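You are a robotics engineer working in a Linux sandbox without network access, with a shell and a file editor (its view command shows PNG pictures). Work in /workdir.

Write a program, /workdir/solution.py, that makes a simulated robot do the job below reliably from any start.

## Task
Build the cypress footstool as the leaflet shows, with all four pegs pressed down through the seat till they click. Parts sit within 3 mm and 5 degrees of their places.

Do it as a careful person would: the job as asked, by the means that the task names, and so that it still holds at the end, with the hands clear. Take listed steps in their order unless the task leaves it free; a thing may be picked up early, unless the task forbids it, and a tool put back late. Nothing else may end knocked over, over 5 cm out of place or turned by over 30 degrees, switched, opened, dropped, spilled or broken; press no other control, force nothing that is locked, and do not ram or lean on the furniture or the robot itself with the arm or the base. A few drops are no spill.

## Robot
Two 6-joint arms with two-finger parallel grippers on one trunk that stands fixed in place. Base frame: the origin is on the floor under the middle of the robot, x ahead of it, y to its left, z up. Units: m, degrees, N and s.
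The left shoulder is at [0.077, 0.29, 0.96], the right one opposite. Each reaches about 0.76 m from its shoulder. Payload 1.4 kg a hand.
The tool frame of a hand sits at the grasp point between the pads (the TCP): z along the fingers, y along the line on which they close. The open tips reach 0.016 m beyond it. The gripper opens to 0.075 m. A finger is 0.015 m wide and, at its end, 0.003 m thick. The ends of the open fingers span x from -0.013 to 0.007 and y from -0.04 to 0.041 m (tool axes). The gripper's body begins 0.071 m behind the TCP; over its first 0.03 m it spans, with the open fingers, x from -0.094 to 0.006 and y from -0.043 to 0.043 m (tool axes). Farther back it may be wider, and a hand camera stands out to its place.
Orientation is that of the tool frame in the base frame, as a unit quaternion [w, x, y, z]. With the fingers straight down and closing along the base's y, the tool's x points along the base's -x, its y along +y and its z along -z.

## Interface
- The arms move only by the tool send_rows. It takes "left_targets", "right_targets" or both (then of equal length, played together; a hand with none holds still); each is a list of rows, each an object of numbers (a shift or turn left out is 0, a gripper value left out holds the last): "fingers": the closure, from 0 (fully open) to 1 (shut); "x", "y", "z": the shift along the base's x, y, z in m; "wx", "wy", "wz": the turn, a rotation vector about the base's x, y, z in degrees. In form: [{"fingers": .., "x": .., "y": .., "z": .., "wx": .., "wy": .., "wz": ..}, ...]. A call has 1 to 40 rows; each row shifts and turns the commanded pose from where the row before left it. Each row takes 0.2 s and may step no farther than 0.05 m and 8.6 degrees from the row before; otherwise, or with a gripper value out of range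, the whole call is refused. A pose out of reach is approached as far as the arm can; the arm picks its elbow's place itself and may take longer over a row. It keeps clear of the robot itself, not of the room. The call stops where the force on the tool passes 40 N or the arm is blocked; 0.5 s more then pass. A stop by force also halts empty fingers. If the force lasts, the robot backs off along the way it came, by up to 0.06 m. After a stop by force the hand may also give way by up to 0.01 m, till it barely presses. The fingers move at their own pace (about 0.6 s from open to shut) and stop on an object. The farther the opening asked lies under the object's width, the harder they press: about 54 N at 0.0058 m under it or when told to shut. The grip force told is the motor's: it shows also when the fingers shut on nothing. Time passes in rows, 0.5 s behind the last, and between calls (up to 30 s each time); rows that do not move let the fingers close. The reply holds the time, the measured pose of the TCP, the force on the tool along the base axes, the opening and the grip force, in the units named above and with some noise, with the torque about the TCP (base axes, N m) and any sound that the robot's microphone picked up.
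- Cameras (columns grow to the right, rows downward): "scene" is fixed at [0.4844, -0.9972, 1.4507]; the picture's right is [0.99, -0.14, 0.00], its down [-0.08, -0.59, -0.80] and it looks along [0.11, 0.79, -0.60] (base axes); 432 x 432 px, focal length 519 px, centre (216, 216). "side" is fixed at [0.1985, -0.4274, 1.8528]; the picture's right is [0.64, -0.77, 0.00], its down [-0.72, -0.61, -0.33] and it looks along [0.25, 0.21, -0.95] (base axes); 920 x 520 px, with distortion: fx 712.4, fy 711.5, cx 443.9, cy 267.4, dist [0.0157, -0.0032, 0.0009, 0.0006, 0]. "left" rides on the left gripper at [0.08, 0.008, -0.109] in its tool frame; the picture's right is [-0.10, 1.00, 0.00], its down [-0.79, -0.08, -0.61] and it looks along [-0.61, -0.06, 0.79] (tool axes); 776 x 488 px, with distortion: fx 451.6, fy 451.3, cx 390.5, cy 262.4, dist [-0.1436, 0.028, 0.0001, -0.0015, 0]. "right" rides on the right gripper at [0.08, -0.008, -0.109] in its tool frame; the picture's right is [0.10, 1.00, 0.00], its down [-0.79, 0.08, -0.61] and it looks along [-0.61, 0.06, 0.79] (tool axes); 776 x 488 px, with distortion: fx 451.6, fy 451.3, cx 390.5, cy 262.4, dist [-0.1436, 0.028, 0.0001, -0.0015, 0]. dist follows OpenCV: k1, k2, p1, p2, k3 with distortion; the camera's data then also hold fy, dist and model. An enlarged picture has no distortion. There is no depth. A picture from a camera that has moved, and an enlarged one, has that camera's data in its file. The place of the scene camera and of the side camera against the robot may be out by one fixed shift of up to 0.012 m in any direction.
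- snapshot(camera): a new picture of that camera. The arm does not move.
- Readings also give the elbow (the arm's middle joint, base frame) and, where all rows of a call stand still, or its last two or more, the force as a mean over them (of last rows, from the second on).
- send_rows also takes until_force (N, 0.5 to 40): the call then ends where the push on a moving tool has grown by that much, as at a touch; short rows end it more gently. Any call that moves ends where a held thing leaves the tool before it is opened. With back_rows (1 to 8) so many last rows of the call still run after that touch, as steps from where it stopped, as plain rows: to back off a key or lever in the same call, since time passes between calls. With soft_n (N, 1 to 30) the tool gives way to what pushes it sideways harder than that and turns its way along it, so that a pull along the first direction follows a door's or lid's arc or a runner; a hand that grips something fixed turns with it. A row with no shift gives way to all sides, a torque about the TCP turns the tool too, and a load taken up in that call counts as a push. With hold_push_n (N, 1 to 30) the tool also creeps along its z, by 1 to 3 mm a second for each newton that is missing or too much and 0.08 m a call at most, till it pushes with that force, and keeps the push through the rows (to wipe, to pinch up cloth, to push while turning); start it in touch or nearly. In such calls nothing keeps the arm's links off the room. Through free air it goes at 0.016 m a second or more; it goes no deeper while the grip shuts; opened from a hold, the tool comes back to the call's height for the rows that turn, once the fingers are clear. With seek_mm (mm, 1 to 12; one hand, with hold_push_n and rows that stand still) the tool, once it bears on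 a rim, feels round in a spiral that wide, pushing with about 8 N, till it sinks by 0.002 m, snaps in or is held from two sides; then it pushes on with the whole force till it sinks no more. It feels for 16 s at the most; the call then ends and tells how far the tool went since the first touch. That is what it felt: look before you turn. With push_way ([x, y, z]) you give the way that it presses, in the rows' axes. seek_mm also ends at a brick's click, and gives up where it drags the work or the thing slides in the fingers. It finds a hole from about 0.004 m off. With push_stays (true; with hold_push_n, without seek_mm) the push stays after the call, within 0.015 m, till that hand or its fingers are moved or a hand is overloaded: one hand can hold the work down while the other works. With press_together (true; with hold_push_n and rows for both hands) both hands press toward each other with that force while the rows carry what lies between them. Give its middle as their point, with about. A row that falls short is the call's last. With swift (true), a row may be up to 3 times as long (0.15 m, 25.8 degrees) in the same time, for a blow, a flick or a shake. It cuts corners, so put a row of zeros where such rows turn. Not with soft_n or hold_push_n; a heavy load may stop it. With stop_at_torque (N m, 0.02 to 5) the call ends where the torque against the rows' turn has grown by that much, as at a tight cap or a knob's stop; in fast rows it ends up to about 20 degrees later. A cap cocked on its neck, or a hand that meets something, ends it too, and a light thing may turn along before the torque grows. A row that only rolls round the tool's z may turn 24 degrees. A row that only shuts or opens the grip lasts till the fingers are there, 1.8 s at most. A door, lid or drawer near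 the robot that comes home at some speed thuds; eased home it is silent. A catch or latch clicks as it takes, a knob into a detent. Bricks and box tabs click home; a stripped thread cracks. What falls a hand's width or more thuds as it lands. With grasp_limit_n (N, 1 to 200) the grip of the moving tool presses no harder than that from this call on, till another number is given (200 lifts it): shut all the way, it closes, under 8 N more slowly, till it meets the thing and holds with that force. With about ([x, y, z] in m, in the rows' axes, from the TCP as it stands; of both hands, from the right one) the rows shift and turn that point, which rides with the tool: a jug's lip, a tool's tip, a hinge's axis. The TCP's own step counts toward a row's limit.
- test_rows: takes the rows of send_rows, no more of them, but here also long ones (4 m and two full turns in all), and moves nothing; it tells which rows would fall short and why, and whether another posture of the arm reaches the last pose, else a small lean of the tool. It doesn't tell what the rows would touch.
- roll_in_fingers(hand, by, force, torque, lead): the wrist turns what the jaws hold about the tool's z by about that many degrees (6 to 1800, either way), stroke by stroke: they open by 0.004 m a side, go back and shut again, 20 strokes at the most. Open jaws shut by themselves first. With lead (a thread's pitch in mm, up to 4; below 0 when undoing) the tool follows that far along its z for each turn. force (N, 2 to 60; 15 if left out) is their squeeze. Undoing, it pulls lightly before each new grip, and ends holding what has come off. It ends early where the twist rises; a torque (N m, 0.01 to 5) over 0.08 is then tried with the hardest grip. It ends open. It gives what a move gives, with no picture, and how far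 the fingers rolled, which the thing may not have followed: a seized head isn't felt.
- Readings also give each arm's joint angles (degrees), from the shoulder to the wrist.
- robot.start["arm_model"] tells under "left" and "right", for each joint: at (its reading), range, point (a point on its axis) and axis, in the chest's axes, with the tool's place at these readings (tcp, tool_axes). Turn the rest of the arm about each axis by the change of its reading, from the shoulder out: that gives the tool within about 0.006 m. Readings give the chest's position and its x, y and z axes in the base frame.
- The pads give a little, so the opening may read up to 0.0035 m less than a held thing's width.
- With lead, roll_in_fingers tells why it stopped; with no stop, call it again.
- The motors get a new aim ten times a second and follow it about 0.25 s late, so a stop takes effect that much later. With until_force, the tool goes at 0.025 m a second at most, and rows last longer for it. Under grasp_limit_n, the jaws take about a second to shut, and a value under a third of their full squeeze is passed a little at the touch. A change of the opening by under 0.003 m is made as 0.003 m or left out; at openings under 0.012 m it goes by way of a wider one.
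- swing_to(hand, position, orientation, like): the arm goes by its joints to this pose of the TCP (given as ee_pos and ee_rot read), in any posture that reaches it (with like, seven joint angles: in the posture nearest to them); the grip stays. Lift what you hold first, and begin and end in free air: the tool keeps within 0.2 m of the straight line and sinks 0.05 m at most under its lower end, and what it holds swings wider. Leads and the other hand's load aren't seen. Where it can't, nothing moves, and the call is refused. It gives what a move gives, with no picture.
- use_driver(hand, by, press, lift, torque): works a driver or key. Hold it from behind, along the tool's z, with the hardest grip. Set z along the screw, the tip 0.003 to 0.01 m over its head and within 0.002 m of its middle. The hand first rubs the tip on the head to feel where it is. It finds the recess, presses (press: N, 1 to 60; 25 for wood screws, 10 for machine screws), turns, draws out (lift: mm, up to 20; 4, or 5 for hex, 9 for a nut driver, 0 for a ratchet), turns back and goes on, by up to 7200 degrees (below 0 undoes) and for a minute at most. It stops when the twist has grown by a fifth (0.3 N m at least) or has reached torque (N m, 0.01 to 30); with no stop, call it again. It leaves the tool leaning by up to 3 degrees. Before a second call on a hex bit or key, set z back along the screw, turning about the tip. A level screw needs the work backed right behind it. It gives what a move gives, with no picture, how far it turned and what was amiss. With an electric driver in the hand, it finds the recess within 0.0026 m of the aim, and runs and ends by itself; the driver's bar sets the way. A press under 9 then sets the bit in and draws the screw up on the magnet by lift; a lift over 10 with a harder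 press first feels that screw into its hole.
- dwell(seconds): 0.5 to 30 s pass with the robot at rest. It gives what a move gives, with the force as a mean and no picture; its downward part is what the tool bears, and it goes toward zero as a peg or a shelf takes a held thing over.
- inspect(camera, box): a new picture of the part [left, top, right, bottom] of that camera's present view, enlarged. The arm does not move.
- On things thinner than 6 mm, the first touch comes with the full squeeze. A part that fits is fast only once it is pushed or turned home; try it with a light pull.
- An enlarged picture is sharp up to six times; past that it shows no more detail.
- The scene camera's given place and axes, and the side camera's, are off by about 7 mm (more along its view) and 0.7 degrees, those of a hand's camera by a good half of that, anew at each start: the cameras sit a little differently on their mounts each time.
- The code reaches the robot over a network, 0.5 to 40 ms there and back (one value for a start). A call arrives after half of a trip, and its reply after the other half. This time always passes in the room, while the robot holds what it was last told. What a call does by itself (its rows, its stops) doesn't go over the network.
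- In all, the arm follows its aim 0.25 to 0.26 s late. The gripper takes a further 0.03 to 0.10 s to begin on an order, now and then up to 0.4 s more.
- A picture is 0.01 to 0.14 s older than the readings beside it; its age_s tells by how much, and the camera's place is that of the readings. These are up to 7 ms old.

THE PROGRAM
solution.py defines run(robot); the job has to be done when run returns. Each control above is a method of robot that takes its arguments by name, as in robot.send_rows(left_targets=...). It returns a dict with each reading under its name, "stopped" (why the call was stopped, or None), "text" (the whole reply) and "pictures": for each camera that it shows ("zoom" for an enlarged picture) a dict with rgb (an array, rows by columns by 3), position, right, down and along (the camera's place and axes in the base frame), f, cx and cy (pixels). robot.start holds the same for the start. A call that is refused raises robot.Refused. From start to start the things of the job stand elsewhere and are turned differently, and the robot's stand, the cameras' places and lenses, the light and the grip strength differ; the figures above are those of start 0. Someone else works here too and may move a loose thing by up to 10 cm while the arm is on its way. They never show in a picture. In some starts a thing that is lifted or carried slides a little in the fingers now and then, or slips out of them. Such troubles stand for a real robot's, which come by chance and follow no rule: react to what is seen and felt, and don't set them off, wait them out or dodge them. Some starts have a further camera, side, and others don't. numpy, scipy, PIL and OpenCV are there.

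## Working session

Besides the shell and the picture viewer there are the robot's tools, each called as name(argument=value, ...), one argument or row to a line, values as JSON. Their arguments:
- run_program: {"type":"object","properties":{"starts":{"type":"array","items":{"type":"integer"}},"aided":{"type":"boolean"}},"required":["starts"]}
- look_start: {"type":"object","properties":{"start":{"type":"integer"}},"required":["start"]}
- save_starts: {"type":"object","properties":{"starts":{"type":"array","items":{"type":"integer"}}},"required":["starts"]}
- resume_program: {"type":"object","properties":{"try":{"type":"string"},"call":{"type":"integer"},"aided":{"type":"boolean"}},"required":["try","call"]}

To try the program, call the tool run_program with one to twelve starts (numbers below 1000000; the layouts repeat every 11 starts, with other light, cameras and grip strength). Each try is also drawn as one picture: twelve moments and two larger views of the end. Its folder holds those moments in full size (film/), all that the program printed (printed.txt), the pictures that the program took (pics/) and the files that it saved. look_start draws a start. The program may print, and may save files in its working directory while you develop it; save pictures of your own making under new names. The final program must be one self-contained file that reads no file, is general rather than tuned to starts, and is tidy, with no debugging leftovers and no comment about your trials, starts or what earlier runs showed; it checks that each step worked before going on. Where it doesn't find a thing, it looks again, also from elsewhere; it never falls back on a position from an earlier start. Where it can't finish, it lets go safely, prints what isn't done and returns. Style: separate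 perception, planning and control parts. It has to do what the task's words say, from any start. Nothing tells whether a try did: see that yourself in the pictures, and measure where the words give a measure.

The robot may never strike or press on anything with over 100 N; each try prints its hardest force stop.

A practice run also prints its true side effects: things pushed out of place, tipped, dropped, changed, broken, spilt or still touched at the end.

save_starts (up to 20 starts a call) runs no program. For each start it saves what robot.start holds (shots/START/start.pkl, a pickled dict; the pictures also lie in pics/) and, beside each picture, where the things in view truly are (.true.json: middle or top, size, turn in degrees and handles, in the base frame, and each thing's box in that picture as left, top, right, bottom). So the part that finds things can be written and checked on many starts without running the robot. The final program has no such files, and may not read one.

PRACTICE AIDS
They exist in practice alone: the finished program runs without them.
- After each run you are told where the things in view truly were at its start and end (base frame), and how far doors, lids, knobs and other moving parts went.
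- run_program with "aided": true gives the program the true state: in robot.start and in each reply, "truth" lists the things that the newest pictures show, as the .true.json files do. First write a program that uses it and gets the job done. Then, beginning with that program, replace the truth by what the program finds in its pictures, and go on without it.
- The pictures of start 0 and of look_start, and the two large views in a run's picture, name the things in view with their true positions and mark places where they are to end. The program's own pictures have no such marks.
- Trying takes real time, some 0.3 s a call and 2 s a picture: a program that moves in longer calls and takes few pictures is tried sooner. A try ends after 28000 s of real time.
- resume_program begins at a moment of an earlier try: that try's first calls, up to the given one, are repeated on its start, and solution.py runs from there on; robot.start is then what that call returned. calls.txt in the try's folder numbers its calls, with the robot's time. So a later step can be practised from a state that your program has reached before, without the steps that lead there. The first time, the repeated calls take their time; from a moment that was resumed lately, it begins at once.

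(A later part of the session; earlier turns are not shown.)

```bash
cd /workdir && cat src/g2_moves.py
```

```text
# ======================================================================================
# Planning, second part: where to build, and which hand takes what where.
# A layout maps bodies to poses; a site is the pose of the finished stool.
# ======================================================================================

STOOL_ROOM = Shape([(STOOL.low, STOOL.high)])
PEG_STARTED = 0.011  # how deep a peg is put into its hole before it is let go
PEG_POSES = np.array([upright(0, 0, PEG_LONG / 2 - PEG_STARTED, yaw) @ pose(turn(X, flip)) for yaw in range(0, 360, 15) for flip in (0, 180)])
LEG_FIT, PART_FIT = (0.0014, 0.8), (0.0025, 2.0)  # m and degrees by which the second leg and other boards may be off
LIFT = 0.022
RISE = {LEG: LIFT, RAIL: 0.064, SEAT: 0.02, PEG: 0.028}  # how far above its place in the stool a part is first brought
LEAST_CLEARANCE, EASY_CLEARANCE = 0.001, 0.012
HAND_OVER = 1.2  # the cost of putting a thing down and taking it again


@dataclass
class Step:
    """A part that still has to go into the stool, with the places (in the stool's frame) that would do."""

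    body: Body
    places: list

    def goals(self, site):
        """Pairs of a place's number and a pose of the part there."""
        ways = PEG_POSES if self.body.shape is PEG else [np.eye(4), HALF_TURN]
        return [(k, site @ place @ way) for k, place in enumerate(self.places) for way in ways]


@dataclass
class Move:
    """One arm takes a body to a goal: into the stool if place is given, else to a spot on the table."""

    arm: Arm
    body: Body
    grip: Grip
    goal: np.ndarray
    cost: float
    place: np.ndarray = None

    def tools(self):
        return [self.grip.hover(self.body.pose), self.grip.hover(self.goal), self.goal @ self.grip.tool]


@dataclass
class Drag:
    """One arm hooks its shut fingers into a slot of the seat and draws it over the table."""

    arm: Arm
    body: Body
    hook: np.ndarray  # the tool in the seat's frame
    pull: np.ndarray  # in the seat's frame
    goal: np.ndarray
    cost: float

    def tools(self):
        return [self.body.pose @ self.hook, self.goal @ self.hook]


@dataclass
class Press:
    """One arm pushes a peg home with its shut fingers."""

    arm: Arm
    body: Body
    rotation: np.ndarray
    tip: np.ndarray  # the point of the tool that bears on the peg


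class NoPlan(Exception):
    pass


def standing(layout, *without):
    return [(body.shape, where) for body, where in layout.items() if body not in without]


def crowding(clearance):
    return np.inf if clearance < LEAST_CLEARANCE else 0.5 * max(0.0, 1 - clearance / EASY_CLEARANCE)


@cache
def grip_tables(shape):
    grips = GRIPS[shape]
    return (np.array([grip.tool for grip in grips]), np.array([grip.hover(np.eye(4)) for grip in grips]),
            np.array([grip.cost for grip in grips]))


def grip_reach(arm, shape, poses, rise):
    """For each pose of a part and each grip, the cost of reaching it there, over it and lifted."""
    tools, hovers, _ = grip_tables(shape)
    poses = np.asarray(poses)
    costs = np.full((len(poses), len(tools)), np.inf)
    at, grip = np.nonzero(poses[:, 2, :3] @ tools[:, :3, 2].T < -0.6)
    worst = np.zeros(len(at))
    for frames, lift in ((tools, rise), (hovers, 0.0), (tools, 0.0)):
        reached = poses[at] @ frames[grip]
        reached[:, 2, 3] += lift
        worst = np.maximum(worst, reach_costs(arm, reached))
        at, grip, worst = (column[np.isfinite(worst)] for column in (at, grip, worst))
    costs[at, grip] = worst
    return costs


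def grip_crowding(arm, grip, where, obstacles):
    return crowding(arm_clearance(arm, [where @ grip.tool, grip.hover(where)], grip.opening, obstacles))


def press_costs(sites):
    """The cost of the holes that lie too far out for a hand to press from straight above."""
    holes = (sites[:, None] @ HOLE_PLACES)[..., :2, 3]
    stretch = np.hypot(holes[..., 0] - SWING_AXIS[0], np.abs(holes[..., 1]) - SWING_AXIS[1])
    return 12 * (stretch - 0.48).clip(0).sum(1)


def cheapest(costs, extra, tries=60):
    """The index and sum for which costs plus a slowly computed extra is least; (None, infinity) if there is none."""
    best, least = None, np.inf
    for flat in np.argsort(costs, axis=None)[:tries]:
        index = np.unravel_index(flat, costs.shape)
        if costs[index] >= least:
            break
        total = costs[index] + extra(*index)
        if total < least:
            best, least = index, total
    return best, least


def footprints(shape, poses):
    """Points over the outline of a part, on the table, for each of its poses."""
    poses, shares = np.asarray(poses), np.linspace(0, 1, 12)[:, None]
    loops = shape.corners[[[0, 1, 3, 2, 0], [0, 1, 5, 4, 0], [0, 2, 6, 4, 0]]]
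    outlines = np.array([np.vstack([a + shares * (b - a) for a, b in zip(loop, loop[1:])]) for loop in loops])
    points = spread_over(poses, outlines[np.abs(poses[:, 2, :3]).argmax(1)])
    points[..., 2] = TABLE + 0.004
    return points


def floor_gaps(shape, poses, obstacles):
    """How far a part at each pose stands from the nearest of the obstacles."""
    poses = np.asarray(poses)
    gaps = clearances(footprints(shape, poses), obstacles).min(1)
    for other, where in obstacles:
        if other is PEG:
            local = np.einsum("nij,ni->nj", poses[:, :3, :3], where[:3, 3] - poses[:, :3, 3])
            gaps[((local > shape.low - 0.01) & (local < shape.high + 0.01)).all(1)] = 0
    return gaps


class Planner:
    def __init__(self, arms, table):
        self.arms, self.table = arms, table
        self.spots = {}

    def choose_site(self, layout, parts):
        """The site that needs the fewest and easiest moves, and the legs in the order in which to place them."""
        legs, rail, seat, pegs = parts
        grid = itertools.product(np.arange(0.3, 0.58, 0.02), np.arange(-0.4, 0.41, 0.025), range(0, 180, 15))
        sites = [upright(x, y, TABLE, yaw) for x, y, yaw in grid]
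        sites += [layout[leg] @ place for leg in legs if layout[leg][2, 2] > 0.99 for place in LEG_PLACES]
        sites = np.array(sites)
        fixtures = [(body.shape, where) for body, where in layout.items() if body.shape not in GRIPS]
        sites = sites[self.table.holds(footprints(STOOL, sites), 0.005) & (floor_gaps(STOOL, sites, fixtures) > 0.015)]
        ranked = self._rank(layout, parts, sites)
        outcomes = []
        for site, order in ranked[:30]:
            steps = [Step(leg, [place]) for leg, place in order] + [Step(rail, [RAIL_PLACE]), Step(seat, [SEAT_PLACE])]
            steps = [step for step in steps if not is_at(layout[step.body], site @ step.places[0], *LEG_FIT)]
            try:
                moves = list(self.plan(layout, site, steps + [Step(peg, HOLE_PLACES) for peg in pegs]))
            except NoPlan:
                continue
            outcomes.append((sum(move.cost for move in moves) + press_costs(site[None])[0], site, order))
            if len(outcomes) == 5:
                break
        if not outcomes:
            raise NoPlan("there is no place to build that the arms can serve")
        return min(outcomes, key=lambda outcome: outcome[0])[1:]

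    def _rank(self, layout, parts, sites):
        """Sites that differ from each other, with the legs' places, by a rough cost that looks at reach alone."""
        legs, rail, seat, pegs = parts
        holes = np.stack([[grip_reach(arm, PEG, (sites[:, None] @ hole @ PEG_POSES[::2]).reshape(-1, 4, 4), RISE[PEG])
                           .reshape(len(sites), -1).min(1) for arm in self.arms] for hole in HOLE_PLACES])
        served = np.isfinite(holes.min(1)).all(0)
        sites, holes = sites[served], holes[..., served]
        if len(sites) == 0:
            return []
        takes = [[self._taking(arm, layout, peg, slanted=True).min() for arm in self.arms] for peg in pegs]
        takes = np.minimum(takes, HAND_OVER + 0.2)
        costs = press_costs(sites)
        costs += np.min([sum((holes[k] + take[:, None]).min(0) for k, take in zip(order, takes))
                        for order in itertools.permutations(range(4), len(pegs))], 0)

        def rough(body, place):
            takes = np.array([self._taking(arm, layout, body) for arm in self.arms])
            puts = np.array([np.minimum(*[grip_reach(arm, body.shape, sites @ place @ way, RISE[body.shape])
                                          for way in (np.eye(4), HALF_TURN)]) for arm in self.arms])
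            puts = puts + grip_tables(body.shape)[2]
            cost = np.minimum((puts + takes[:, None]).min((0, 2)), puts.min((0, 2)) + min(takes.min(), 1.0) + HAND_OVER) + 1
            return np.where([is_at(layout[body], site @ place, *LEG_FIT) for site in sites] if body in legs else False, 0, cost)

        by_leg = np.array([[rough(leg, place) for place in LEG_PLACES] for leg in legs])
        pairings = np.array([by_leg[0, 0] + by_leg[1, 1], by_leg[0, 1] + by_leg[1, 0]])
        costs += pairings.min(0) + rough(rail, RAIL_PLACE) + rough(seat, SEAT_PLACE)
        for body in [rail, seat, *pegs]:
            costs += HAND_OVER * (floor_gaps(STOOL, sites, [(body.shape, layout[body])]) < 0.015)
        ranked = []
        for k in np.argsort(costs):
            if not np.isfinite(costs[k]) or len(ranked) == 30:
                break
            if all(norm(sites[k, :2, 3] - site[:2, 3]) > 0.035 or abs(wrap(yaw_of(sites[k]) - yaw_of(site), 180)) > 20 for site, _ in ranked):
                order = list(zip(legs, LEG_PLACES[::-1] if pairings[:, k].argmin() else LEG_PLACES))
                ranked.append((sites[k], sorted(order, key=lambda pair: norm((layout[pair[0]] - sites[k] @ pair[1])[:2, 3]))))
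        return ranked

    def plan(self, layout, site, steps):
        """Yields the moves that finish the stool: first those that make room, then the steps in their order."""
        layout, steps = dict(layout), list(steps)
        for k, step in enumerate(steps):
            if self._in_the_way(layout, site, step.body, steps[:k]):
                yield from self._done(layout, self._set_aside(layout, site, step, steps[:k]))
        while steps:
            choices = [(step, self._direct(layout, site, step)) for step in (steps if steps[0].body.shape is PEG else steps[:1])]
            for step, move in sorted(choices, key=lambda pair: pair[1].cost if pair[1] else np.inf):
                for _ in range(3):
                    cost = move.cost if move else np.inf
                    if cost < 1.4 + HAND_OVER or not (detour := self._detour(layout, site, step, [], cost)):
                        break
                    yield from self._done(layout, detour)
                    move = self._direct(layout, site, step)
                if move:
                    break
            else:
                raise NoPlan(f"no hand can bring the {NAMES[step.body.shape]} to its place")
            yield from self._done(layout, [move])
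            steps = [Step(other.body, [place for place in other.places if place is not move.place]) for other in steps if other is not step]

    def uncover(self, layout, stool, step):
        """A move of the pegged stool to where a peg that lies under it or against it can be put in."""
        spots, reach = self._spots(STOOL, False)
        takes = np.array([self._taking(arm, layout, stool) for arm in self.arms]) + grip_tables(STOOL)[2]
        costs = reach + takes[:, None]
        away = np.linalg.norm(spots[:, :2, 3] - layout[stool][:2, 3], axis=1) + 0.1 * (1 - spots[:, :3, 0] @ layout[stool][:3, 0])
        free = (floor_gaps(STOOL, spots, standing(layout, stool)) > 0.02) & np.isfinite(costs).any((0, 2))
        for spot in sorted(np.flatnonzero(free), key=lambda spot: away[spot])[:60:3]:
            try:
                list(self.plan({**layout, stool: spots[spot]}, spots[spot], [step]))
                self.plan_press({**layout, stool: spots[spot]}, step.body, spots[spot] @ step.places[0])
            except NoPlan:
                continue
            arm, grip = np.unravel_index(costs[:, spot].argmin(), costs[:, spot].shape)
            if np.isfinite(grip_crowding(self.arms[arm], GRIPS[STOOL][grip], spots[spot], standing(layout, stool))):
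                return Move(self.arms[arm], stool, GRIPS[STOOL][grip], spots[spot], costs[arm, spot, grip])
        raise NoPlan("a peg lies where no hand can take it")

    def plan_press(self, layout, peg, hole):
        """The way to press a peg home that is the most upright and loads the wrist the least."""
        options = []
        for arm, facing, lean in itertools.product(self.arms, range(0, 360, 15), (0, 6, 12, 18, 24, 30, -8)):
            rotation, tip = pointing(facing, lean), np.array([0.0045 * np.clip(lean / 10, -1, 1), 0, FINGER_REACH])
            tools = np.array([pose(rotation, carry(hole, Z * height) - rotation @ tip) for height in (0.0, PEG_LONG)])
            cost = reach_costs(arm, tools).max() + abs(lean) / 40
            if np.isfinite(cost):
                joints = arm.solve(tools[0])
                cost += norm(joint_give(arm.hand, joints, tip, -4 * Z)[3:]) + np.abs(joints - arm.joints).sum() / 900
            options.append((cost, tools, Press(arm, peg, rotation, tip)))
        obstacles = standing(layout, peg)
        best, _ = cheapest(np.array([option[0] for option in options]),
                           lambda k: crowding(arm_clearance(options[k][2].arm, raised(options[k][1], 0.016), 0.0, obstacles)))
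        if best is None:
            raise NoPlan("no hand can press a peg home")
        return options[best[0]][2]

    @staticmethod
    def _done(layout, moves):
        for move in moves:
            yield move
            layout[move.body] = move.goal

    @staticmethod
    def _built(site, steps):
        """The parts that these steps will have added to the stool."""
        return [(step.body.shape, site @ step.places[0]) for step in steps if step.body.shape is not PEG]

    def _in_the_way(self, layout, site, body, earlier):
        """Whether a body lies where earlier steps put their parts, or could not be taken once they have."""
        built = self._built(site, earlier)
        if not built:
            return False
        shadows = [(shape, pose(where[:3, :3], (*where[:2, 3], TABLE))) for shape, where in built]
        if floor_gaps(body.shape, [layout[body]], shadows)[0] < 0.008:
            return True
        later = {other: where for other, where in layout.items() if other.shape not in GRIPS or other is body}
        return all(np.isinf(self._taking(arm, later, body, built)).all() for arm in self.arms) and \
            any(np.isfinite(self._taking(arm, later, body)).any() for arm in self.arms)

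    def _taking(self, arm, layout, body, more=(), slanted=False):
        """For each grip, the cost of taking a body from where it is."""
        grips, where = GRIPS[body.shape], layout[body]
        costs = grip_reach(arm, body.shape, [where], LIFT)[0]
        obstacles = standing(layout, body) + list(more)
        if body.shape is PEG and where[2, 3] > TABLE + PEG_THICK:
            where = raised(where, 0.008)
        for k in np.flatnonzero(np.isfinite(costs)):
            upends = abs(grips[k].tool[2, 2]) > 0.6
            costs[k] += grip_crowding(arm, grips[k], where, obstacles) if upends or not slanted else np.inf
        return costs

    def _direct(self, layout, site, step):
        """The best move that takes a part straight into the stool, if there is one."""
        body, grips = step.body, GRIPS[step.body.shape]
        numbers, goals = zip(*step.goals(site))
        obstacles = standing(layout, body)
        puts = np.array([grip_reach(arm, body.shape, goals, RISE[body.shape]) for arm in self.arms])
        takes = np.array([self._taking(arm, layout, body) if np.isfinite(put).any() else put[0] for arm, put in zip(self.arms, puts)])
        costs = puts + takes[:, None] + grip_tables(body.shape)[2] + 1
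        best, cost = cheapest(costs, lambda arm, goal, grip: grip_crowding(self.arms[arm], grips[grip], goals[goal], obstacles))
        return best and Move(self.arms[best[0]], body, grips[best[2]], goals[best[1]], cost, step.places[numbers[best[1]]])

    def _set_aside(self, layout, site, step, earlier):
        moves = self._detour(layout, site, step, self._built(site, earlier), np.inf)
        if not moves:
            raise NoPlan(f"the {NAMES[step.body.shape]} cannot be moved out of the way")
        return moves

    def _spots(self, shape, fallen):
        """Poses on the table at which a part may be put down, and what each grip costs each arm there."""
        if (shape, fallen) not in self.spots:
            rests = [turn(Y, 90)] if shape is PEG else [np.eye(3)]
            if fallen:
                rests += [rotation for rest in FALLEN[shape] for rotation in (rest[:3, :3], rest[:3, :3].T)]
            rests = [shift(*-(rest @ shape.middle) * [1, 1, 0]) @ levelled(shape, pose(rest)) for rest in rests]
            grid = itertools.product(np.arange(0.28, 0.62, 0.025), np.arange(-0.45, 0.46, 0.03 + 0.015 * fallen), range(0, 360, 20))
            spots = (np.array([upright(x, y, 0, yaw) for x, y, yaw in grid])[:, None] @ np.array(rests)).reshape(-1, 4, 4)
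            spots = spots[self.table.holds(footprints(shape, spots), 0.03 if shape is PEG else 0.01)]
            self.spots[shape, fallen] = spots, np.array([grip_reach(arm, shape, spots, LIFT) for arm in self.arms])
        return self.spots[shape, fallen]

    def _detour(self, layout, site, step, built, limit):
        """Moves that leave a part where a hand can take it straight into the stool, once these parts are built."""
        body, grips = step.body, GRIPS[step.body.shape]
        grip_costs = grip_tables(body.shape)[2]
        takes = np.array([self._taking(arm, layout, body) for arm in self.arms]) + grip_costs / 2
        if body.shape is SEAT and np.isinf(takes).all():
            return self._draw_near(layout, site, step, built)
        goals = [goal for _, goal in step.goals(site)]
        puts = np.array([grip_reach(arm, body.shape, goals, RISE[body.shape]).min(0) for arm in self.arms]) + grip_costs
        fallen = bool(body.shape is not PEG and layout[body][2, 2] < 0.9)
        spots, reach = self._spots(body.shape, fallen)
        others = standing(layout, body)
        usable = np.flatnonzero(np.isfinite(reach + takes[:, None]).any((0, 2)) & np.isfinite(reach + puts[:, None]).any((0, 2)) | fallen)
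        gaps = floor_gaps(body.shape, spots[usable], others + built + [(STOOL_ROOM, site)])
        spots, reach, gaps = spots[usable[gaps > 0.015]], reach[:, usable[gaps > 0.015]], gaps[gaps > 0.015]
        if len(spots) == 0:
            return []
        for _ in range(2 * fallen):
            onward = (reach + puts[:, None]).min((0, 2)) + HAND_OVER
            puts = np.minimum(puts, (reach + onward[:, None]).min(1) + grip_costs / 2)
        downs, ups = reach + takes[:, None], 2 * reach + puts[:, None]
        for options, obstacles in ((ups, others + built), (downs, others)):
            spot, grip = np.nonzero(np.isfinite(options).any(0))
            blocked = clearances(spread_over(spots[spot] @ grip_tables(body.shape)[0][grip], HAND_CORNERS), obstacles).min(1) < 0.012
            options[:, spot[blocked], grip[blocked]] = np.inf
        costs = downs.min((0, 2)) + ups.min((0, 2)) + 12 * np.maximum(0.045 - gaps, 0)
        costs += 0.5 * np.linalg.norm(spots[:, :2, 3] - layout[body][:2, 3], axis=1)
        chosen = {}

        def crowding_at(spot):
            extra = 0
            for options, obstacles, weight in ((ups, others + built, 2), (downs, others, 1)):
                chosen[spot], cost = cheapest(options[:, spot], lambda arm, k: weight * grip_crowding(self.arms[arm], grips[k], spots[spot], obstacles), 6)
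                extra += cost - options[:, spot].min()
                if np.isinf(extra):
                    break
            return extra

        best, cost = cheapest(costs, crowding_at, 40)
        if best is None or cost + HAND_OVER + 1 >= limit:
            return []
        arm, grip = chosen[best[0]]
        return [Move(self.arms[arm], body, grips[grip], spots[best[0]], HAND_OVER + downs[arm, best[0], grip])]

    def _draw_near(self, layout, site, step, built):
        """Moves that drag the seat to where it can be gripped, after taking away the pegs that lie in its way."""
        seat, where = step.body, layout[step.body]
        options = []
        for arm, (hook, way) in itertools.product(self.arms, seat_hooks()):
            for length in (0.06, 0.09, 0.12, 0.15):
                goal = where @ shift(*way * length)
                tools = np.array([where @ hook, shift(z=0.03) @ where @ hook, goal @ hook, shift(z=0.03) @ goal @ hook])
                options.append((reach_costs(arm, tools).max() + 3 * length - hook[2, 2], arm, hook, way * length, goal))
        for cost, arm, hook, pull, goal in sorted((option for option in options if np.isfinite(option[0])), key=lambda option: option[0]):
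            if (grip_reach(arm, SEAT, [goal], LIFT)[0] + grip_tables(SEAT)[2]).min() > 0.75:
                continue
            swept = [(SEAT, between(where, goal, share)) for share in (0.35, 0.7, 1.0)]
            blocking = [body for body in layout if body is not seat and floor_gaps(body.shape, [layout[body]], swept)[0] < 0.006]
            if any(body.shape is not PEG for body in blocking) or floor_gaps(SEAT, [goal], built)[0] < 0.02:
                continue
            if arm_clearance(arm, [where @ hook, goal @ hook], 0.0, standing(layout, seat)) < EASY_CLEARANCE:
                continue
            moves, cleared = [], dict(layout)
            for peg in blocking:
                moves += self._detour(cleared, site, Step(peg, HOLE_PLACES), [(STOOL_ROOM, site), *swept], np.inf)
                cleared.update({move.body: move.goal for move in moves})
            if len(moves) == len(blocking):
                return moves + [Drag(arm, seat, hook, pull, goal, cost)]
        return []


@cache
def seat_hooks():
    """Poses of shut fingers in a slot of the seat, each with a way in which they can draw it."""
    hooks = []
    skin, room = hand_skin(0.0)
    slants = [(lean, 0) for lean in (0, 15, 30, 40)] + [(0, side * roll) for roll in (15, 30, 40) for side in (-1, 1)]
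    for side, facing, (lean, roll) in itertools.product((-1, 1), range(0, 360, 30), slants):
        rotation = pointing(facing, lean, roll)
        tips = skin @ rotation.T
        tips = tips[tips[:, 2] < tips[:, 2].min() + 0.015]
        middle = (tips.min(0) + tips.max(0)) / 2
        for x, way in ((0.0, side * Y), (-0.02, -X), (0.02, X)):
            hook = pose(rotation, (x - middle[0], side * (SLOT_INNER + SLOT_OUTER) / 2 - middle[1], SEAT_THICK - 0.012 - tips[:, 2].min()))
            if rotation[:, 2] @ way < 0.1 and (clearances(carry(hook, skin), [(SEAT, np.eye(4))]) >= room).all():
                hooks.append((hook, way))
    return hooks
```

```bash
cd /workdir && cat src/g3_stool.py src/h_control.py src/i_skills.py
```

```text
# ======================================================================================
# Planning, third part: how far the stool has come.
# ======================================================================================

SEAT_FIT = 0.0018  # how far the holes of the seat may be from those of the legs


def laid_over(start, points, targets):
    """The upright pose near start that brings points (in its frame) nearest to their targets."""
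    points = carry(start, points)
    here, there = points - points.mean(0), targets - targets.mean(0)
    yaw = heading([(here * there)[:, :2].sum(), np.cross(here, there)[:, 2].sum()])
    return upright(*targets.mean(0)[:2], 0, yaw) @ shift(*-points.mean(0)[:2]) @ start


def peg_depth(peg, hole):
    """How far a peg's lower end is down a hole; None if it does not stand in it."""
    local = inverse(hole) @ peg.pose
    end = local[:3, 3] - local[:3, 2] * np.sign(local[2, 2]) * PEG_LONG / 2
    return -end[2] if abs(local[2, 2]) > 0.95 and norm(end[:2]) < 0.005 and -0.05 < end[2] < 0.001 else None


class Progress:
    """Where the stool is built, and what is in it so far."""

    def __init__(self, site, order):
        self.site, self.order = site, order
        self.built = {}  # the boards that are in, with their places
        self.stool = None  # the four boards as one body, once they are all in
        self.pressed = set()  # the numbers of the holes whose pegs are home

    def is_void(self, bodies):
        """Whether the legs for which this site was chosen have been lost from sight before one of them stood on it."""
        return self.stool is None and not any(leg in bodies for leg in self.built) and any(leg not in bodies for leg, _ in self.order)

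    def frame(self, shape):
        """The stool's frame as it matters to the next part of this shape."""
        if self.stool is not None:
            return facing_like(self.stool.pose, self.site)
        poses, places = [facing_like(body.pose, self.site) for body in self.built][:2], list(self.built.values())[:2]
        if len(poses) < 2:
            return levelled(LEG, poses[0]) @ inverse(places[0]) if poses else self.site
        half_span = 0.01 if shape is RAIL else HOLE_SPAN / 2
        marks = np.array([(0, side * half_span, LEG_HIGH) for side in (-1, 1)])
        return laid_over(self.site, *(np.vstack([carry(where, marks) for where in frames]) for frames in (places, poses)))

    def review(self, bodies):
        """Finds which boards are in their places."""
        legs = [(body, place) for body in [*self.built, *bodies] for place in LEG_PLACES
                if body in bodies and body.shape is LEG and is_at(body.pose, self.site @ place, 0.012, 5) and body.pose[2, 2] > 0.999]
        self.built = dict(legs[:1])
        bridged = any(body.shape is RAIL and body.middle[2] > TABLE + 0.09 and body.pose[2, 2] > 0.9 for body in bodies)
        for shape, fit in ((LEG, PART_FIT if bridged else LEG_FIT), (RAIL, PART_FIT), (SEAT, (SEAT_FIT, 1.5))) * bool(legs):
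            step = self._next_board(bodies, shape)
            if not step or not is_at(step.body.pose, self.frame(shape) @ step.places[0], *fit):
                break
            self.built[step.body] = step.places[0]
        self.site = levelled(STOOL, self.frame(SEAT))

    def _next_board(self, bodies, shape):
        places = {LEG: [place for place in LEG_PLACES if not any(place is used for used in self.built.values())],
                  RAIL: [RAIL_PLACE], SEAT: [SEAT_PLACE]}[shape]
        return next((Step(body, places) for body in bodies if body.shape is shape and body not in self.built), None)

    def holes(self):
        return [self.frame(PEG) @ place for place in HOLE_PLACES]

    def filling(self, pegs):
        """Which loose peg stands in which hole, by the hole's number."""
        return {k: peg for k, hole in enumerate(self.holes()) for peg in pegs if k not in self.pressed and peg_depth(peg, hole) is not None}

    def steps(self, bodies):
        """What is still to be put in, in the leaflet's order."""
        free = [place for k, place in enumerate(HOLE_PLACES) if k not in self.pressed]
        pegs = [Step(body, free) for body in bodies if body.shape is PEG]
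        if self.stool is not None:
            return pegs
        legs = [Step(leg, [place]) for leg, place in self.order] if not self.built else [self._next_board(bodies, LEG)]
        return [step for step in legs + [self._next_board(bodies, shape) for shape in (RAIL, SEAT)] if step] + pegs
# ======================================================================================
# Control, first part: moving an arm.
# ======================================================================================

ROWS_PER_CALL = 40
PUSH_STEP, HARDEST_PUSH = 5.0, 34.0  # N


class Mishap(Exception):
    """A step did not go as planned; the job looks round and plans again."""


class Dropped(Mishap):
    def __init__(self, body):
        super().__init__(f"the {NAMES[body.shape]} slipped out of the fingers")
        self.body = body


def eased(poses, longest, widest):
    """Poses along a finely given path, one a row, setting off and arriving gently."""
    efforts = [max(step / longest, spin / widest) for step, spin in itertools.starmap(distance, zip(poses, poses[1:]))]
    done = np.r_[0, np.cumsum(efforts)]
    speeds = np.ones(math.ceil(done[-1] + 1.8))
    speeds[[1, -2]] = 0.75
    speeds[[0, -1]] = 0.35
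    places = np.interp(np.cumsum(speeds) / speeds.sum() * done[-1], done, np.arange(len(poses)))
    return [between(poses[k], poses[k + 1], place - k) for place, k in zip(places, np.minimum(places.astype(int), len(poses) - 2))]


class Mover:
    """Turns true poses of a tool into rows, and keeps the arm's readings up to date."""

    def __init__(self, robot):
        self.robot = robot

    def send(self, arm, readings, opening=None, origin=None, **options):
        """Plays tool poses, given as they will be read; origin is the last one played, if the tool was held off it."""
        rows = [dict(zip(("x", "y", "z", "wx", "wy", "wz"), np.concatenate(difference(*pair)).tolist()))
                for pair in zip([arm.reading if origin is None else origin, *readings], readings)]
        if opening is not None:
            rows[0]["fingers"] = float(np.clip(1 - opening / FULL_OPENING, 0, 1))
        for first in range(0, len(rows), ROWS_PER_CALL):
            try:
                reply = self.robot.send_rows(**{arm.hand + "_targets": rows[first:first + ROWS_PER_CALL]}, **options)
            except self.robot.Refused as refusal:
                raise Mishap(f"a move was refused: {refusal}") from refusal
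            arm.read(reply)
            if reply["stopped"]:
                break
        if arm.load is not None and ("left the tool" in (reply["stopped"] or "") or arm.opening < arm.grip.width - 0.007):
            body, arm.load = arm.load, None
            raise Dropped(body)
        if "out of reach" in reply["text"] and distance(arm.reading, readings[-1])[0] > 0.004:
            arm.failures.append(solve_joints(arm.hand, readings[-1]))
            raise Mishap(f"the {arm.hand} arm fell short of its aim")
        return reply

    def set_opening(self, arm, opening, **options):
        return self.send(arm, [arm.reading], opening, **options)

    def follow(self, arm, corners, opening=None):
        """Goes through these joint readings in free air."""
        pace = (0.045, 8.0) if arm.load is None else (0.022, 6.5)
        readings = [reading for pair in zip([arm.joints, *corners], corners) for reading in eased(tool_pose(arm.hand, np.linspace(*pair, 25)), *pace)]
        reply = self.send(arm, readings, opening)
        if reply["stopped"] or distance(arm.reading, readings[-1])[0] > 0.02:
            raise Mishap(f"the {arm.hand} arm did not arrive: {reply['stopped']}")

    def reading_for(self, arm, tool):
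        joints = arm.solve(tool)
        if joint_room(joints) < -5:
            arm.failures.append(arm.joints)
            raise Mishap(f"the {arm.hand} arm cannot reach its aim")
        return tool_pose(arm.hand, joints)

    def slide(self, arm, tool, step=0.015, opening=None, **options):
        """Goes straight to a true pose; gives the reply."""
        goal = self.reading_for(arm, tool)
        length, angle = distance(arm.reading, goal)
        count = math.ceil(max(length / step, angle / 5, 1))
        return self.send(arm, [between(arm.reading, goal, (k + 1) / count) for k in range(count)], opening, **options)

    def settle(self, arm, tool, within, points=np.zeros((1, 3)), tries=4):
        """Goes straight through free air, and corrects till some points of the tool are read this near to their aims."""
        for k in range(tries):
            reply = self.slide(arm, between(arm.tool.pose, tool, 0.6 if k else 1.0))
            if reply["stopped"]:
                raise Mishap(f"the {arm.hand} arm was stopped: {reply['stopped']}")
            if miss(arm.tool.pose, tool, points) < within:
                break

    def push_down(self, arm, tip, deepest):
        """Pushes straight down with a point of the tool, a little harder each time, till it clicks or goes no further.

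        The soft joints would let the tip skid, so they are sent further by as much as they give. Tells whether it clicked.
        """
        start, sent, idle_force = arm.tool.pose, arm.reading, arm.force[2]
        force, clicked = 0.0, False

        def bear(force):
            joints = arm.solve(raised(start, arm.tool.pose[2, 3] - start[2, 3]))
            wanted = tool_pose(arm.hand, joints + joint_give(arm.hand, joints, tip, -force * Z))
            rows = math.ceil(distance(sent, wanted)[0] / 0.004) + 1
            return wanted, self.send(arm, [between(sent, wanted, (k + 1) / rows) for k in range(rows)] + [wanted] * 2, origin=sent)

        for _ in range(30):
            force = min(force, max(arm.force[2] - idle_force, 0) + 2) + PUSH_STEP
            sent, reply = bear(force)
            home, clicked = clicked, clicked or any(sound in str(reply.get("heard")) for sound in ("click", "snap"))
            strayed = norm((carry(arm.tool.pose, tip) - carry(start, tip))[:2]) > 0.005
            if reply["stopped"]:
                return clicked
            if home or strayed or force > HARDEST_PUSH or arm.tool.pose[2, 3] < start[2, 3] - deepest:
                break
        bear(0.0)
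        return clicked

    def lower(self, arm, depth, force, step=0.001):
        """Goes straight down till it meets this force; gives the reply."""
        return self.slide(arm, raised(arm.tool.pose, -depth), step, until_force=force)
# ======================================================================================
# Control, second part: what a hand does with a part.
# ======================================================================================

TOUCH = 8  # N
POISED = {LEG: 0.003, RAIL: 0.034, SEAT: 0.008, PEG: PEG_STARTED + 0.004}  # heights over a part's place for the last look
SHORTFALL = {RAIL: 0.004, SEAT: 0.0025, PEG: 0.005}  # a part that stops this far above its place has met something


def squared_to_pads(shape, in_hand, grip):
    """Where a part lies in the hand once the pads have shut on it."""
    if shape is PEG and grip.width == PEG_THICK:
        rotation = aligning(in_hand[:3, 2], in_hand[:3, 2] * [1, 0, 1])
    else:
        normal = in_hand[:3, :3] @ grip.tool[:3, 1] if shape is not PEG else in_hand[:3, 2]
        rotation = aligning(normal, Y * np.sign(normal[1]))
    squared = pose(rotation) @ in_hand
    squared[1, 3] = inverse(grip.tool)[1, 3]
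    return squared


def around(point, reach):
    return point + reach * np.vstack([np.eye(3), -np.eye(3)])


class Hands:
    def __init__(self, robot, arms, eyes):
        self.arms, self.eyes, self.mover = arms, eyes, Mover(robot)

    def other(self, arm):
        return self.arms[arm is self.arms[0]]

    def obstacles(self, arm, *without):
        bodies = [body for body in self.eyes.solids() if body is not arm.load and body not in without]
        return [(body.shape, body.pose) for body in bodies] + arm_obstacles(self.other(arm))

    def travel(self, arm, joints, opening=None):
        way = None
        if joint_room(joints) > -5:
            way = WayFinder(arm, joints, self.obstacles(arm), self.eyes.table, max(arm.opening, opening or 0)).search()
        if way is None:
            arm.failures.append(joints)
            raise Mishap(f"the {arm.hand} arm finds no free way")
        self.mover.follow(arm, way, opening)

    def park(self, arm, target, watched, busy=()):
        """Takes an arm to where it sees a target and hides none of the watched points from the fixed cameras."""
        lines = [(camera.pose[:3, 3], point) for camera in self.eyes.fixed for point in watched]
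        joints = choose_lookout(arm, target, lines, busy)
        if np.abs(joints - arm.joints).max() > 6:
            self.travel(arm, joints, FULL_OPENING)

    def make_way(self, arm, tools):
        """Parks the other arm clear of one that is to work at these poses, looking at the last of them."""
        places = np.array(tools)[:, :3, 3]
        self.park(self.other(arm), places[-1], places[-1:], arm_points(arm, np.nan_to_num(arm.solve(tools))))

    def unseen(self, arm, focus, close=None, watchers=2):
        """Looks for some bodies with a hand's own camera, and with others too if close gives points to enlarge."""
        views = [self.eyes.view(self.eyes.on_hand[arm])]
        if close is not None:
            views += self.eyes.close_views(arm, focus, close, watchers)
        return self.eyes.find_again(views, focus)

    def look(self, arm, focus, close=None, watchers=2):
        for body in self.unseen(arm, focus, close, watchers):
            raise Mishap(f"the {NAMES[body.shape]} is not where it was expected")

    def approach(self, arm, tool, opening=None):
        """Travels to a true pose, or over it by as much as the arm's height may be in doubt there."""
        margin = 2.5 * arm.height_doubt(np.nan_to_num(arm.solve(tool))) - 0.008
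        options = arm.solve([raised(tool, height) for height in np.linspace(max(margin, 0), 0, 4)])
        self.travel(arm, options[np.minimum(arm.room(options), LEAST_ROOM).argmax()], opening)

    def take(self, arm, body, grip):
        self.eyes.unsure(body, RELEASED)
        vantage = choose_vantage(arm, body, grip, self.obstacles(arm))
        if vantage is not None:
            self.approach(arm, vantage, grip.opening)
            self.look(arm, [body])
        self.approach(arm, grip.hover(body.pose), grip.opening)
        self.look(arm, [body], None if body.shape is PEG else body.corners, 1)
        self.mover.settle(arm, grip.hover(body.pose), 0.002)
        self.mover.settle(arm, raised(body.pose @ grip.tool, 0.005), 0.0015)
        self.look(arm, [body])
        where = body.pose
        if body.shape is PEG:
            self.mover.settle(arm, raised(where @ grip.tool, 0.002), 0.0008)
            if self.mover.lower(arm, 0.008, TOUCH)["stopped"]:
                where = raised(where, np.clip(arm.tool.pose[2, 3] - (where @ grip.tool)[2, 3] + 0.0005, -0.004, 0.004))
        else:
            self.mover.settle(arm, where @ grip.tool, 0.0008)
        self.mover.set_opening(arm, 0.0)
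        arm.grip = grip
        if abs(arm.opening - grip.width + 0.001) > 0.004:
            self.back_off(arm)
            raise Mishap(f"the fingers did not shut on the {NAMES[body.shape]}")
        arm.origin = body.pose
        arm.load, arm.in_hand = body, squared_to_pads(body.shape, inverse(arm.tool.pose) @ where, grip)
        self.mover.settle(arm, raised(arm.tool.pose, 0.003 + (RISE[body.shape] if body.floor is None else LIFT)), 0.003)

    def steer(self, arm, wanted, within, tries=4):
        """Moves the load to a pose."""
        self.mover.settle(arm, wanted @ inverse(arm.in_hand), within, carry(arm.in_hand, arm.load.shape.corners), tries)

    def line_up(self, arm, aim, height, focus, close):
        """Brings the load to a height over the pose that aim gives, looking and correcting till it is seen there."""
        for _ in range(4):
            self.steer(arm, raised(aim(), height), 0.001)
            self.eyes.unsure(arm.load, SURVEYED)
            self.look(arm, focus, close)
            if miss(arm.load.pose, raised(aim(), height), arm.load.shape.corners) < 0.002:
                return
        raise Mishap(f"the {NAMES[arm.load.shape]} could not be lined up")

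    def set_down(self, arm, goal, beyond=0.004):
        """Lowers the load till it rests; gives the height that it then has over its goal."""
        drop = arm.load.pose[2, 3] - goal[2, 3]
        if drop < 0.008 or not self.mover.lower(arm, drop - 0.004, TOUCH, 0.002)["stopped"]:
            self.mover.lower(arm, arm.load.pose[2, 3] - goal[2, 3] + beyond, TOUCH)
        return arm.load.pose[2, 3] - goal[2, 3]

    def back_off(self, arm):
        self.mover.set_opening(arm, arm.grip.opening)
        self.mover.settle(arm, arm.tool.pose @ shift(z=-arm.grip.back_off), 0.005)

    def let_go(self, arm):
        body, arm.load = arm.load, None
        body.floor = TABLE if body.corners[:, 2].min() < TABLE + 0.01 else None
        self.eyes.unsure(body, RELEASED)
        self.back_off(arm)

    def set_free(self, arm):
        """Sets whatever a hand holds on what lies under it, and lets go."""
        if arm.load is not None:
            self.mover.lower(arm, arm.load.corners[:, 2].min() - TABLE + 0.005, TOUCH, 0.004)
            self.let_go(arm)

    def withdraw(self, arm):
        """Lifts an empty hand away from the table, where things may no longer be as they were known."""
        if arm.load is None:
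            goal = choose_retreat(arm, self.obstacles(arm))
            if goal[2, 3] > arm.tool.pose[2, 3] + 0.01:
                self.mover.slide(arm, goal)

    def bring(self, arm, wanted):
        self.approach(arm, wanted @ inverse(arm.in_hand))
        self.eyes.unsure(arm.load, RELEASED)

    def put_down(self, arm, goal):
        body = arm.load
        self.bring(arm, raised(goal, LIFT))
        if not self.unseen(arm, [body], np.vstack([body.corners, carry(goal, body.shape.corners)]), 1):
            self.steer(arm, raised(goal, 0.004), 0.0015)
        self.set_down(arm, goal, 0.01)
        self.let_go(arm)
        self.look(arm, [body])

    def fit_in(self, arm, aim, built):
        """Puts the load into the stool, at the pose that aim gives."""
        body = arm.load
        self.bring(arm, raised(aim(), RISE[body.shape]))
        if body.shape is PEG:
            focus, close = [body, built[-1]], around(aim()[:3, 3], 0.055)
        else:
            focus = [body, *built[:2]]
            close = np.vstack([carry(aim(), body.shape.corners), *(part.corners for part in focus)])
        self.look(arm, focus, close)
        height = POISED[body.shape]
        for _ in range(3):
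            self.line_up(arm, aim, height, focus, close)
            if body.shape is LEG:
                self.steer(arm, raised(aim(), 0.001), 0.0006, 12)
                break
            self.steer(arm, raised(aim(), height - 0.001), 0.0007, 10)
            if self.set_down(arm, aim(), 0.0 if body.shape is PEG else 0.004) < SHORTFALL[body.shape]:
                break
            self.mover.settle(arm, raised(arm.tool.pose, aim()[2, 3] + height - body.pose[2, 3]), 0.003)
        else:
            raise Mishap(f"the {NAMES[body.shape]} does not go in")
        self.let_go(arm)
        for part in built:
            self.eyes.unsure(part, SURVEYED)
        if body.shape is PEG:
            body.pose = raised(aim(), PEG_STARTED - PEG_LOOSE)
        self.look(arm, focus, close)

    def press(self, move, hole, stool):
        """Presses a peg home; tells whether it clicked."""
        arm, peg = move.arm, move.body
        rise = PEG_LONG - peg_depth(peg, hole())
        close = around(hole()[:3, 3], 0.055)

        def over_peg(height):
            return pose(move.rotation, carry(hole(), Z * (rise + height)) - move.rotation @ move.tip)

        self.approach(arm, over_peg(0.018), 0.0)
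        self.look(arm, [stool])
        self.mover.settle(arm, over_peg(0.005), 0.001)
        self.look(arm, [stool])
        self.mover.settle(arm, over_peg(0.003), 0.0008)
        clicked = self.mover.push_down(arm, move.tip, rise + 0.014)
        self.mover.settle(arm, over_peg(0.018), 0.005)
        self.eyes.unsure(stool, RELEASED)
        if not clicked:
            self.eyes.unsure(peg, FRESH)
            self.look(arm, [stool, peg], close)
        return clicked

    def drag(self, move):
        arm, seat = move.arm, move.body
        self.eyes.unsure(seat, RELEASED)
        self.approach(arm, raised(seat.pose @ move.hook, 0.035), 0.0)
        self.look(arm, [seat])
        self.mover.settle(arm, raised(seat.pose @ move.hook, 0.016), 0.0015)
        self.look(arm, [seat])
        self.mover.settle(arm, seat.pose @ move.hook, 0.0015)
        pull = seat.pose[:3, :3] @ move.pull
        self.mover.slide(arm, shift(*pull) @ arm.tool.pose, 0.008)
        self.mover.settle(arm, shift(*-0.005 * unit(pull)) @ arm.tool.pose, 0.003)
        self.mover.settle(arm, raised(arm.tool.pose, 0.035), 0.005)
        seat.pose = move.goal
        self.eyes.unsure(seat, FRESH)
        self.look(arm, [seat])
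```

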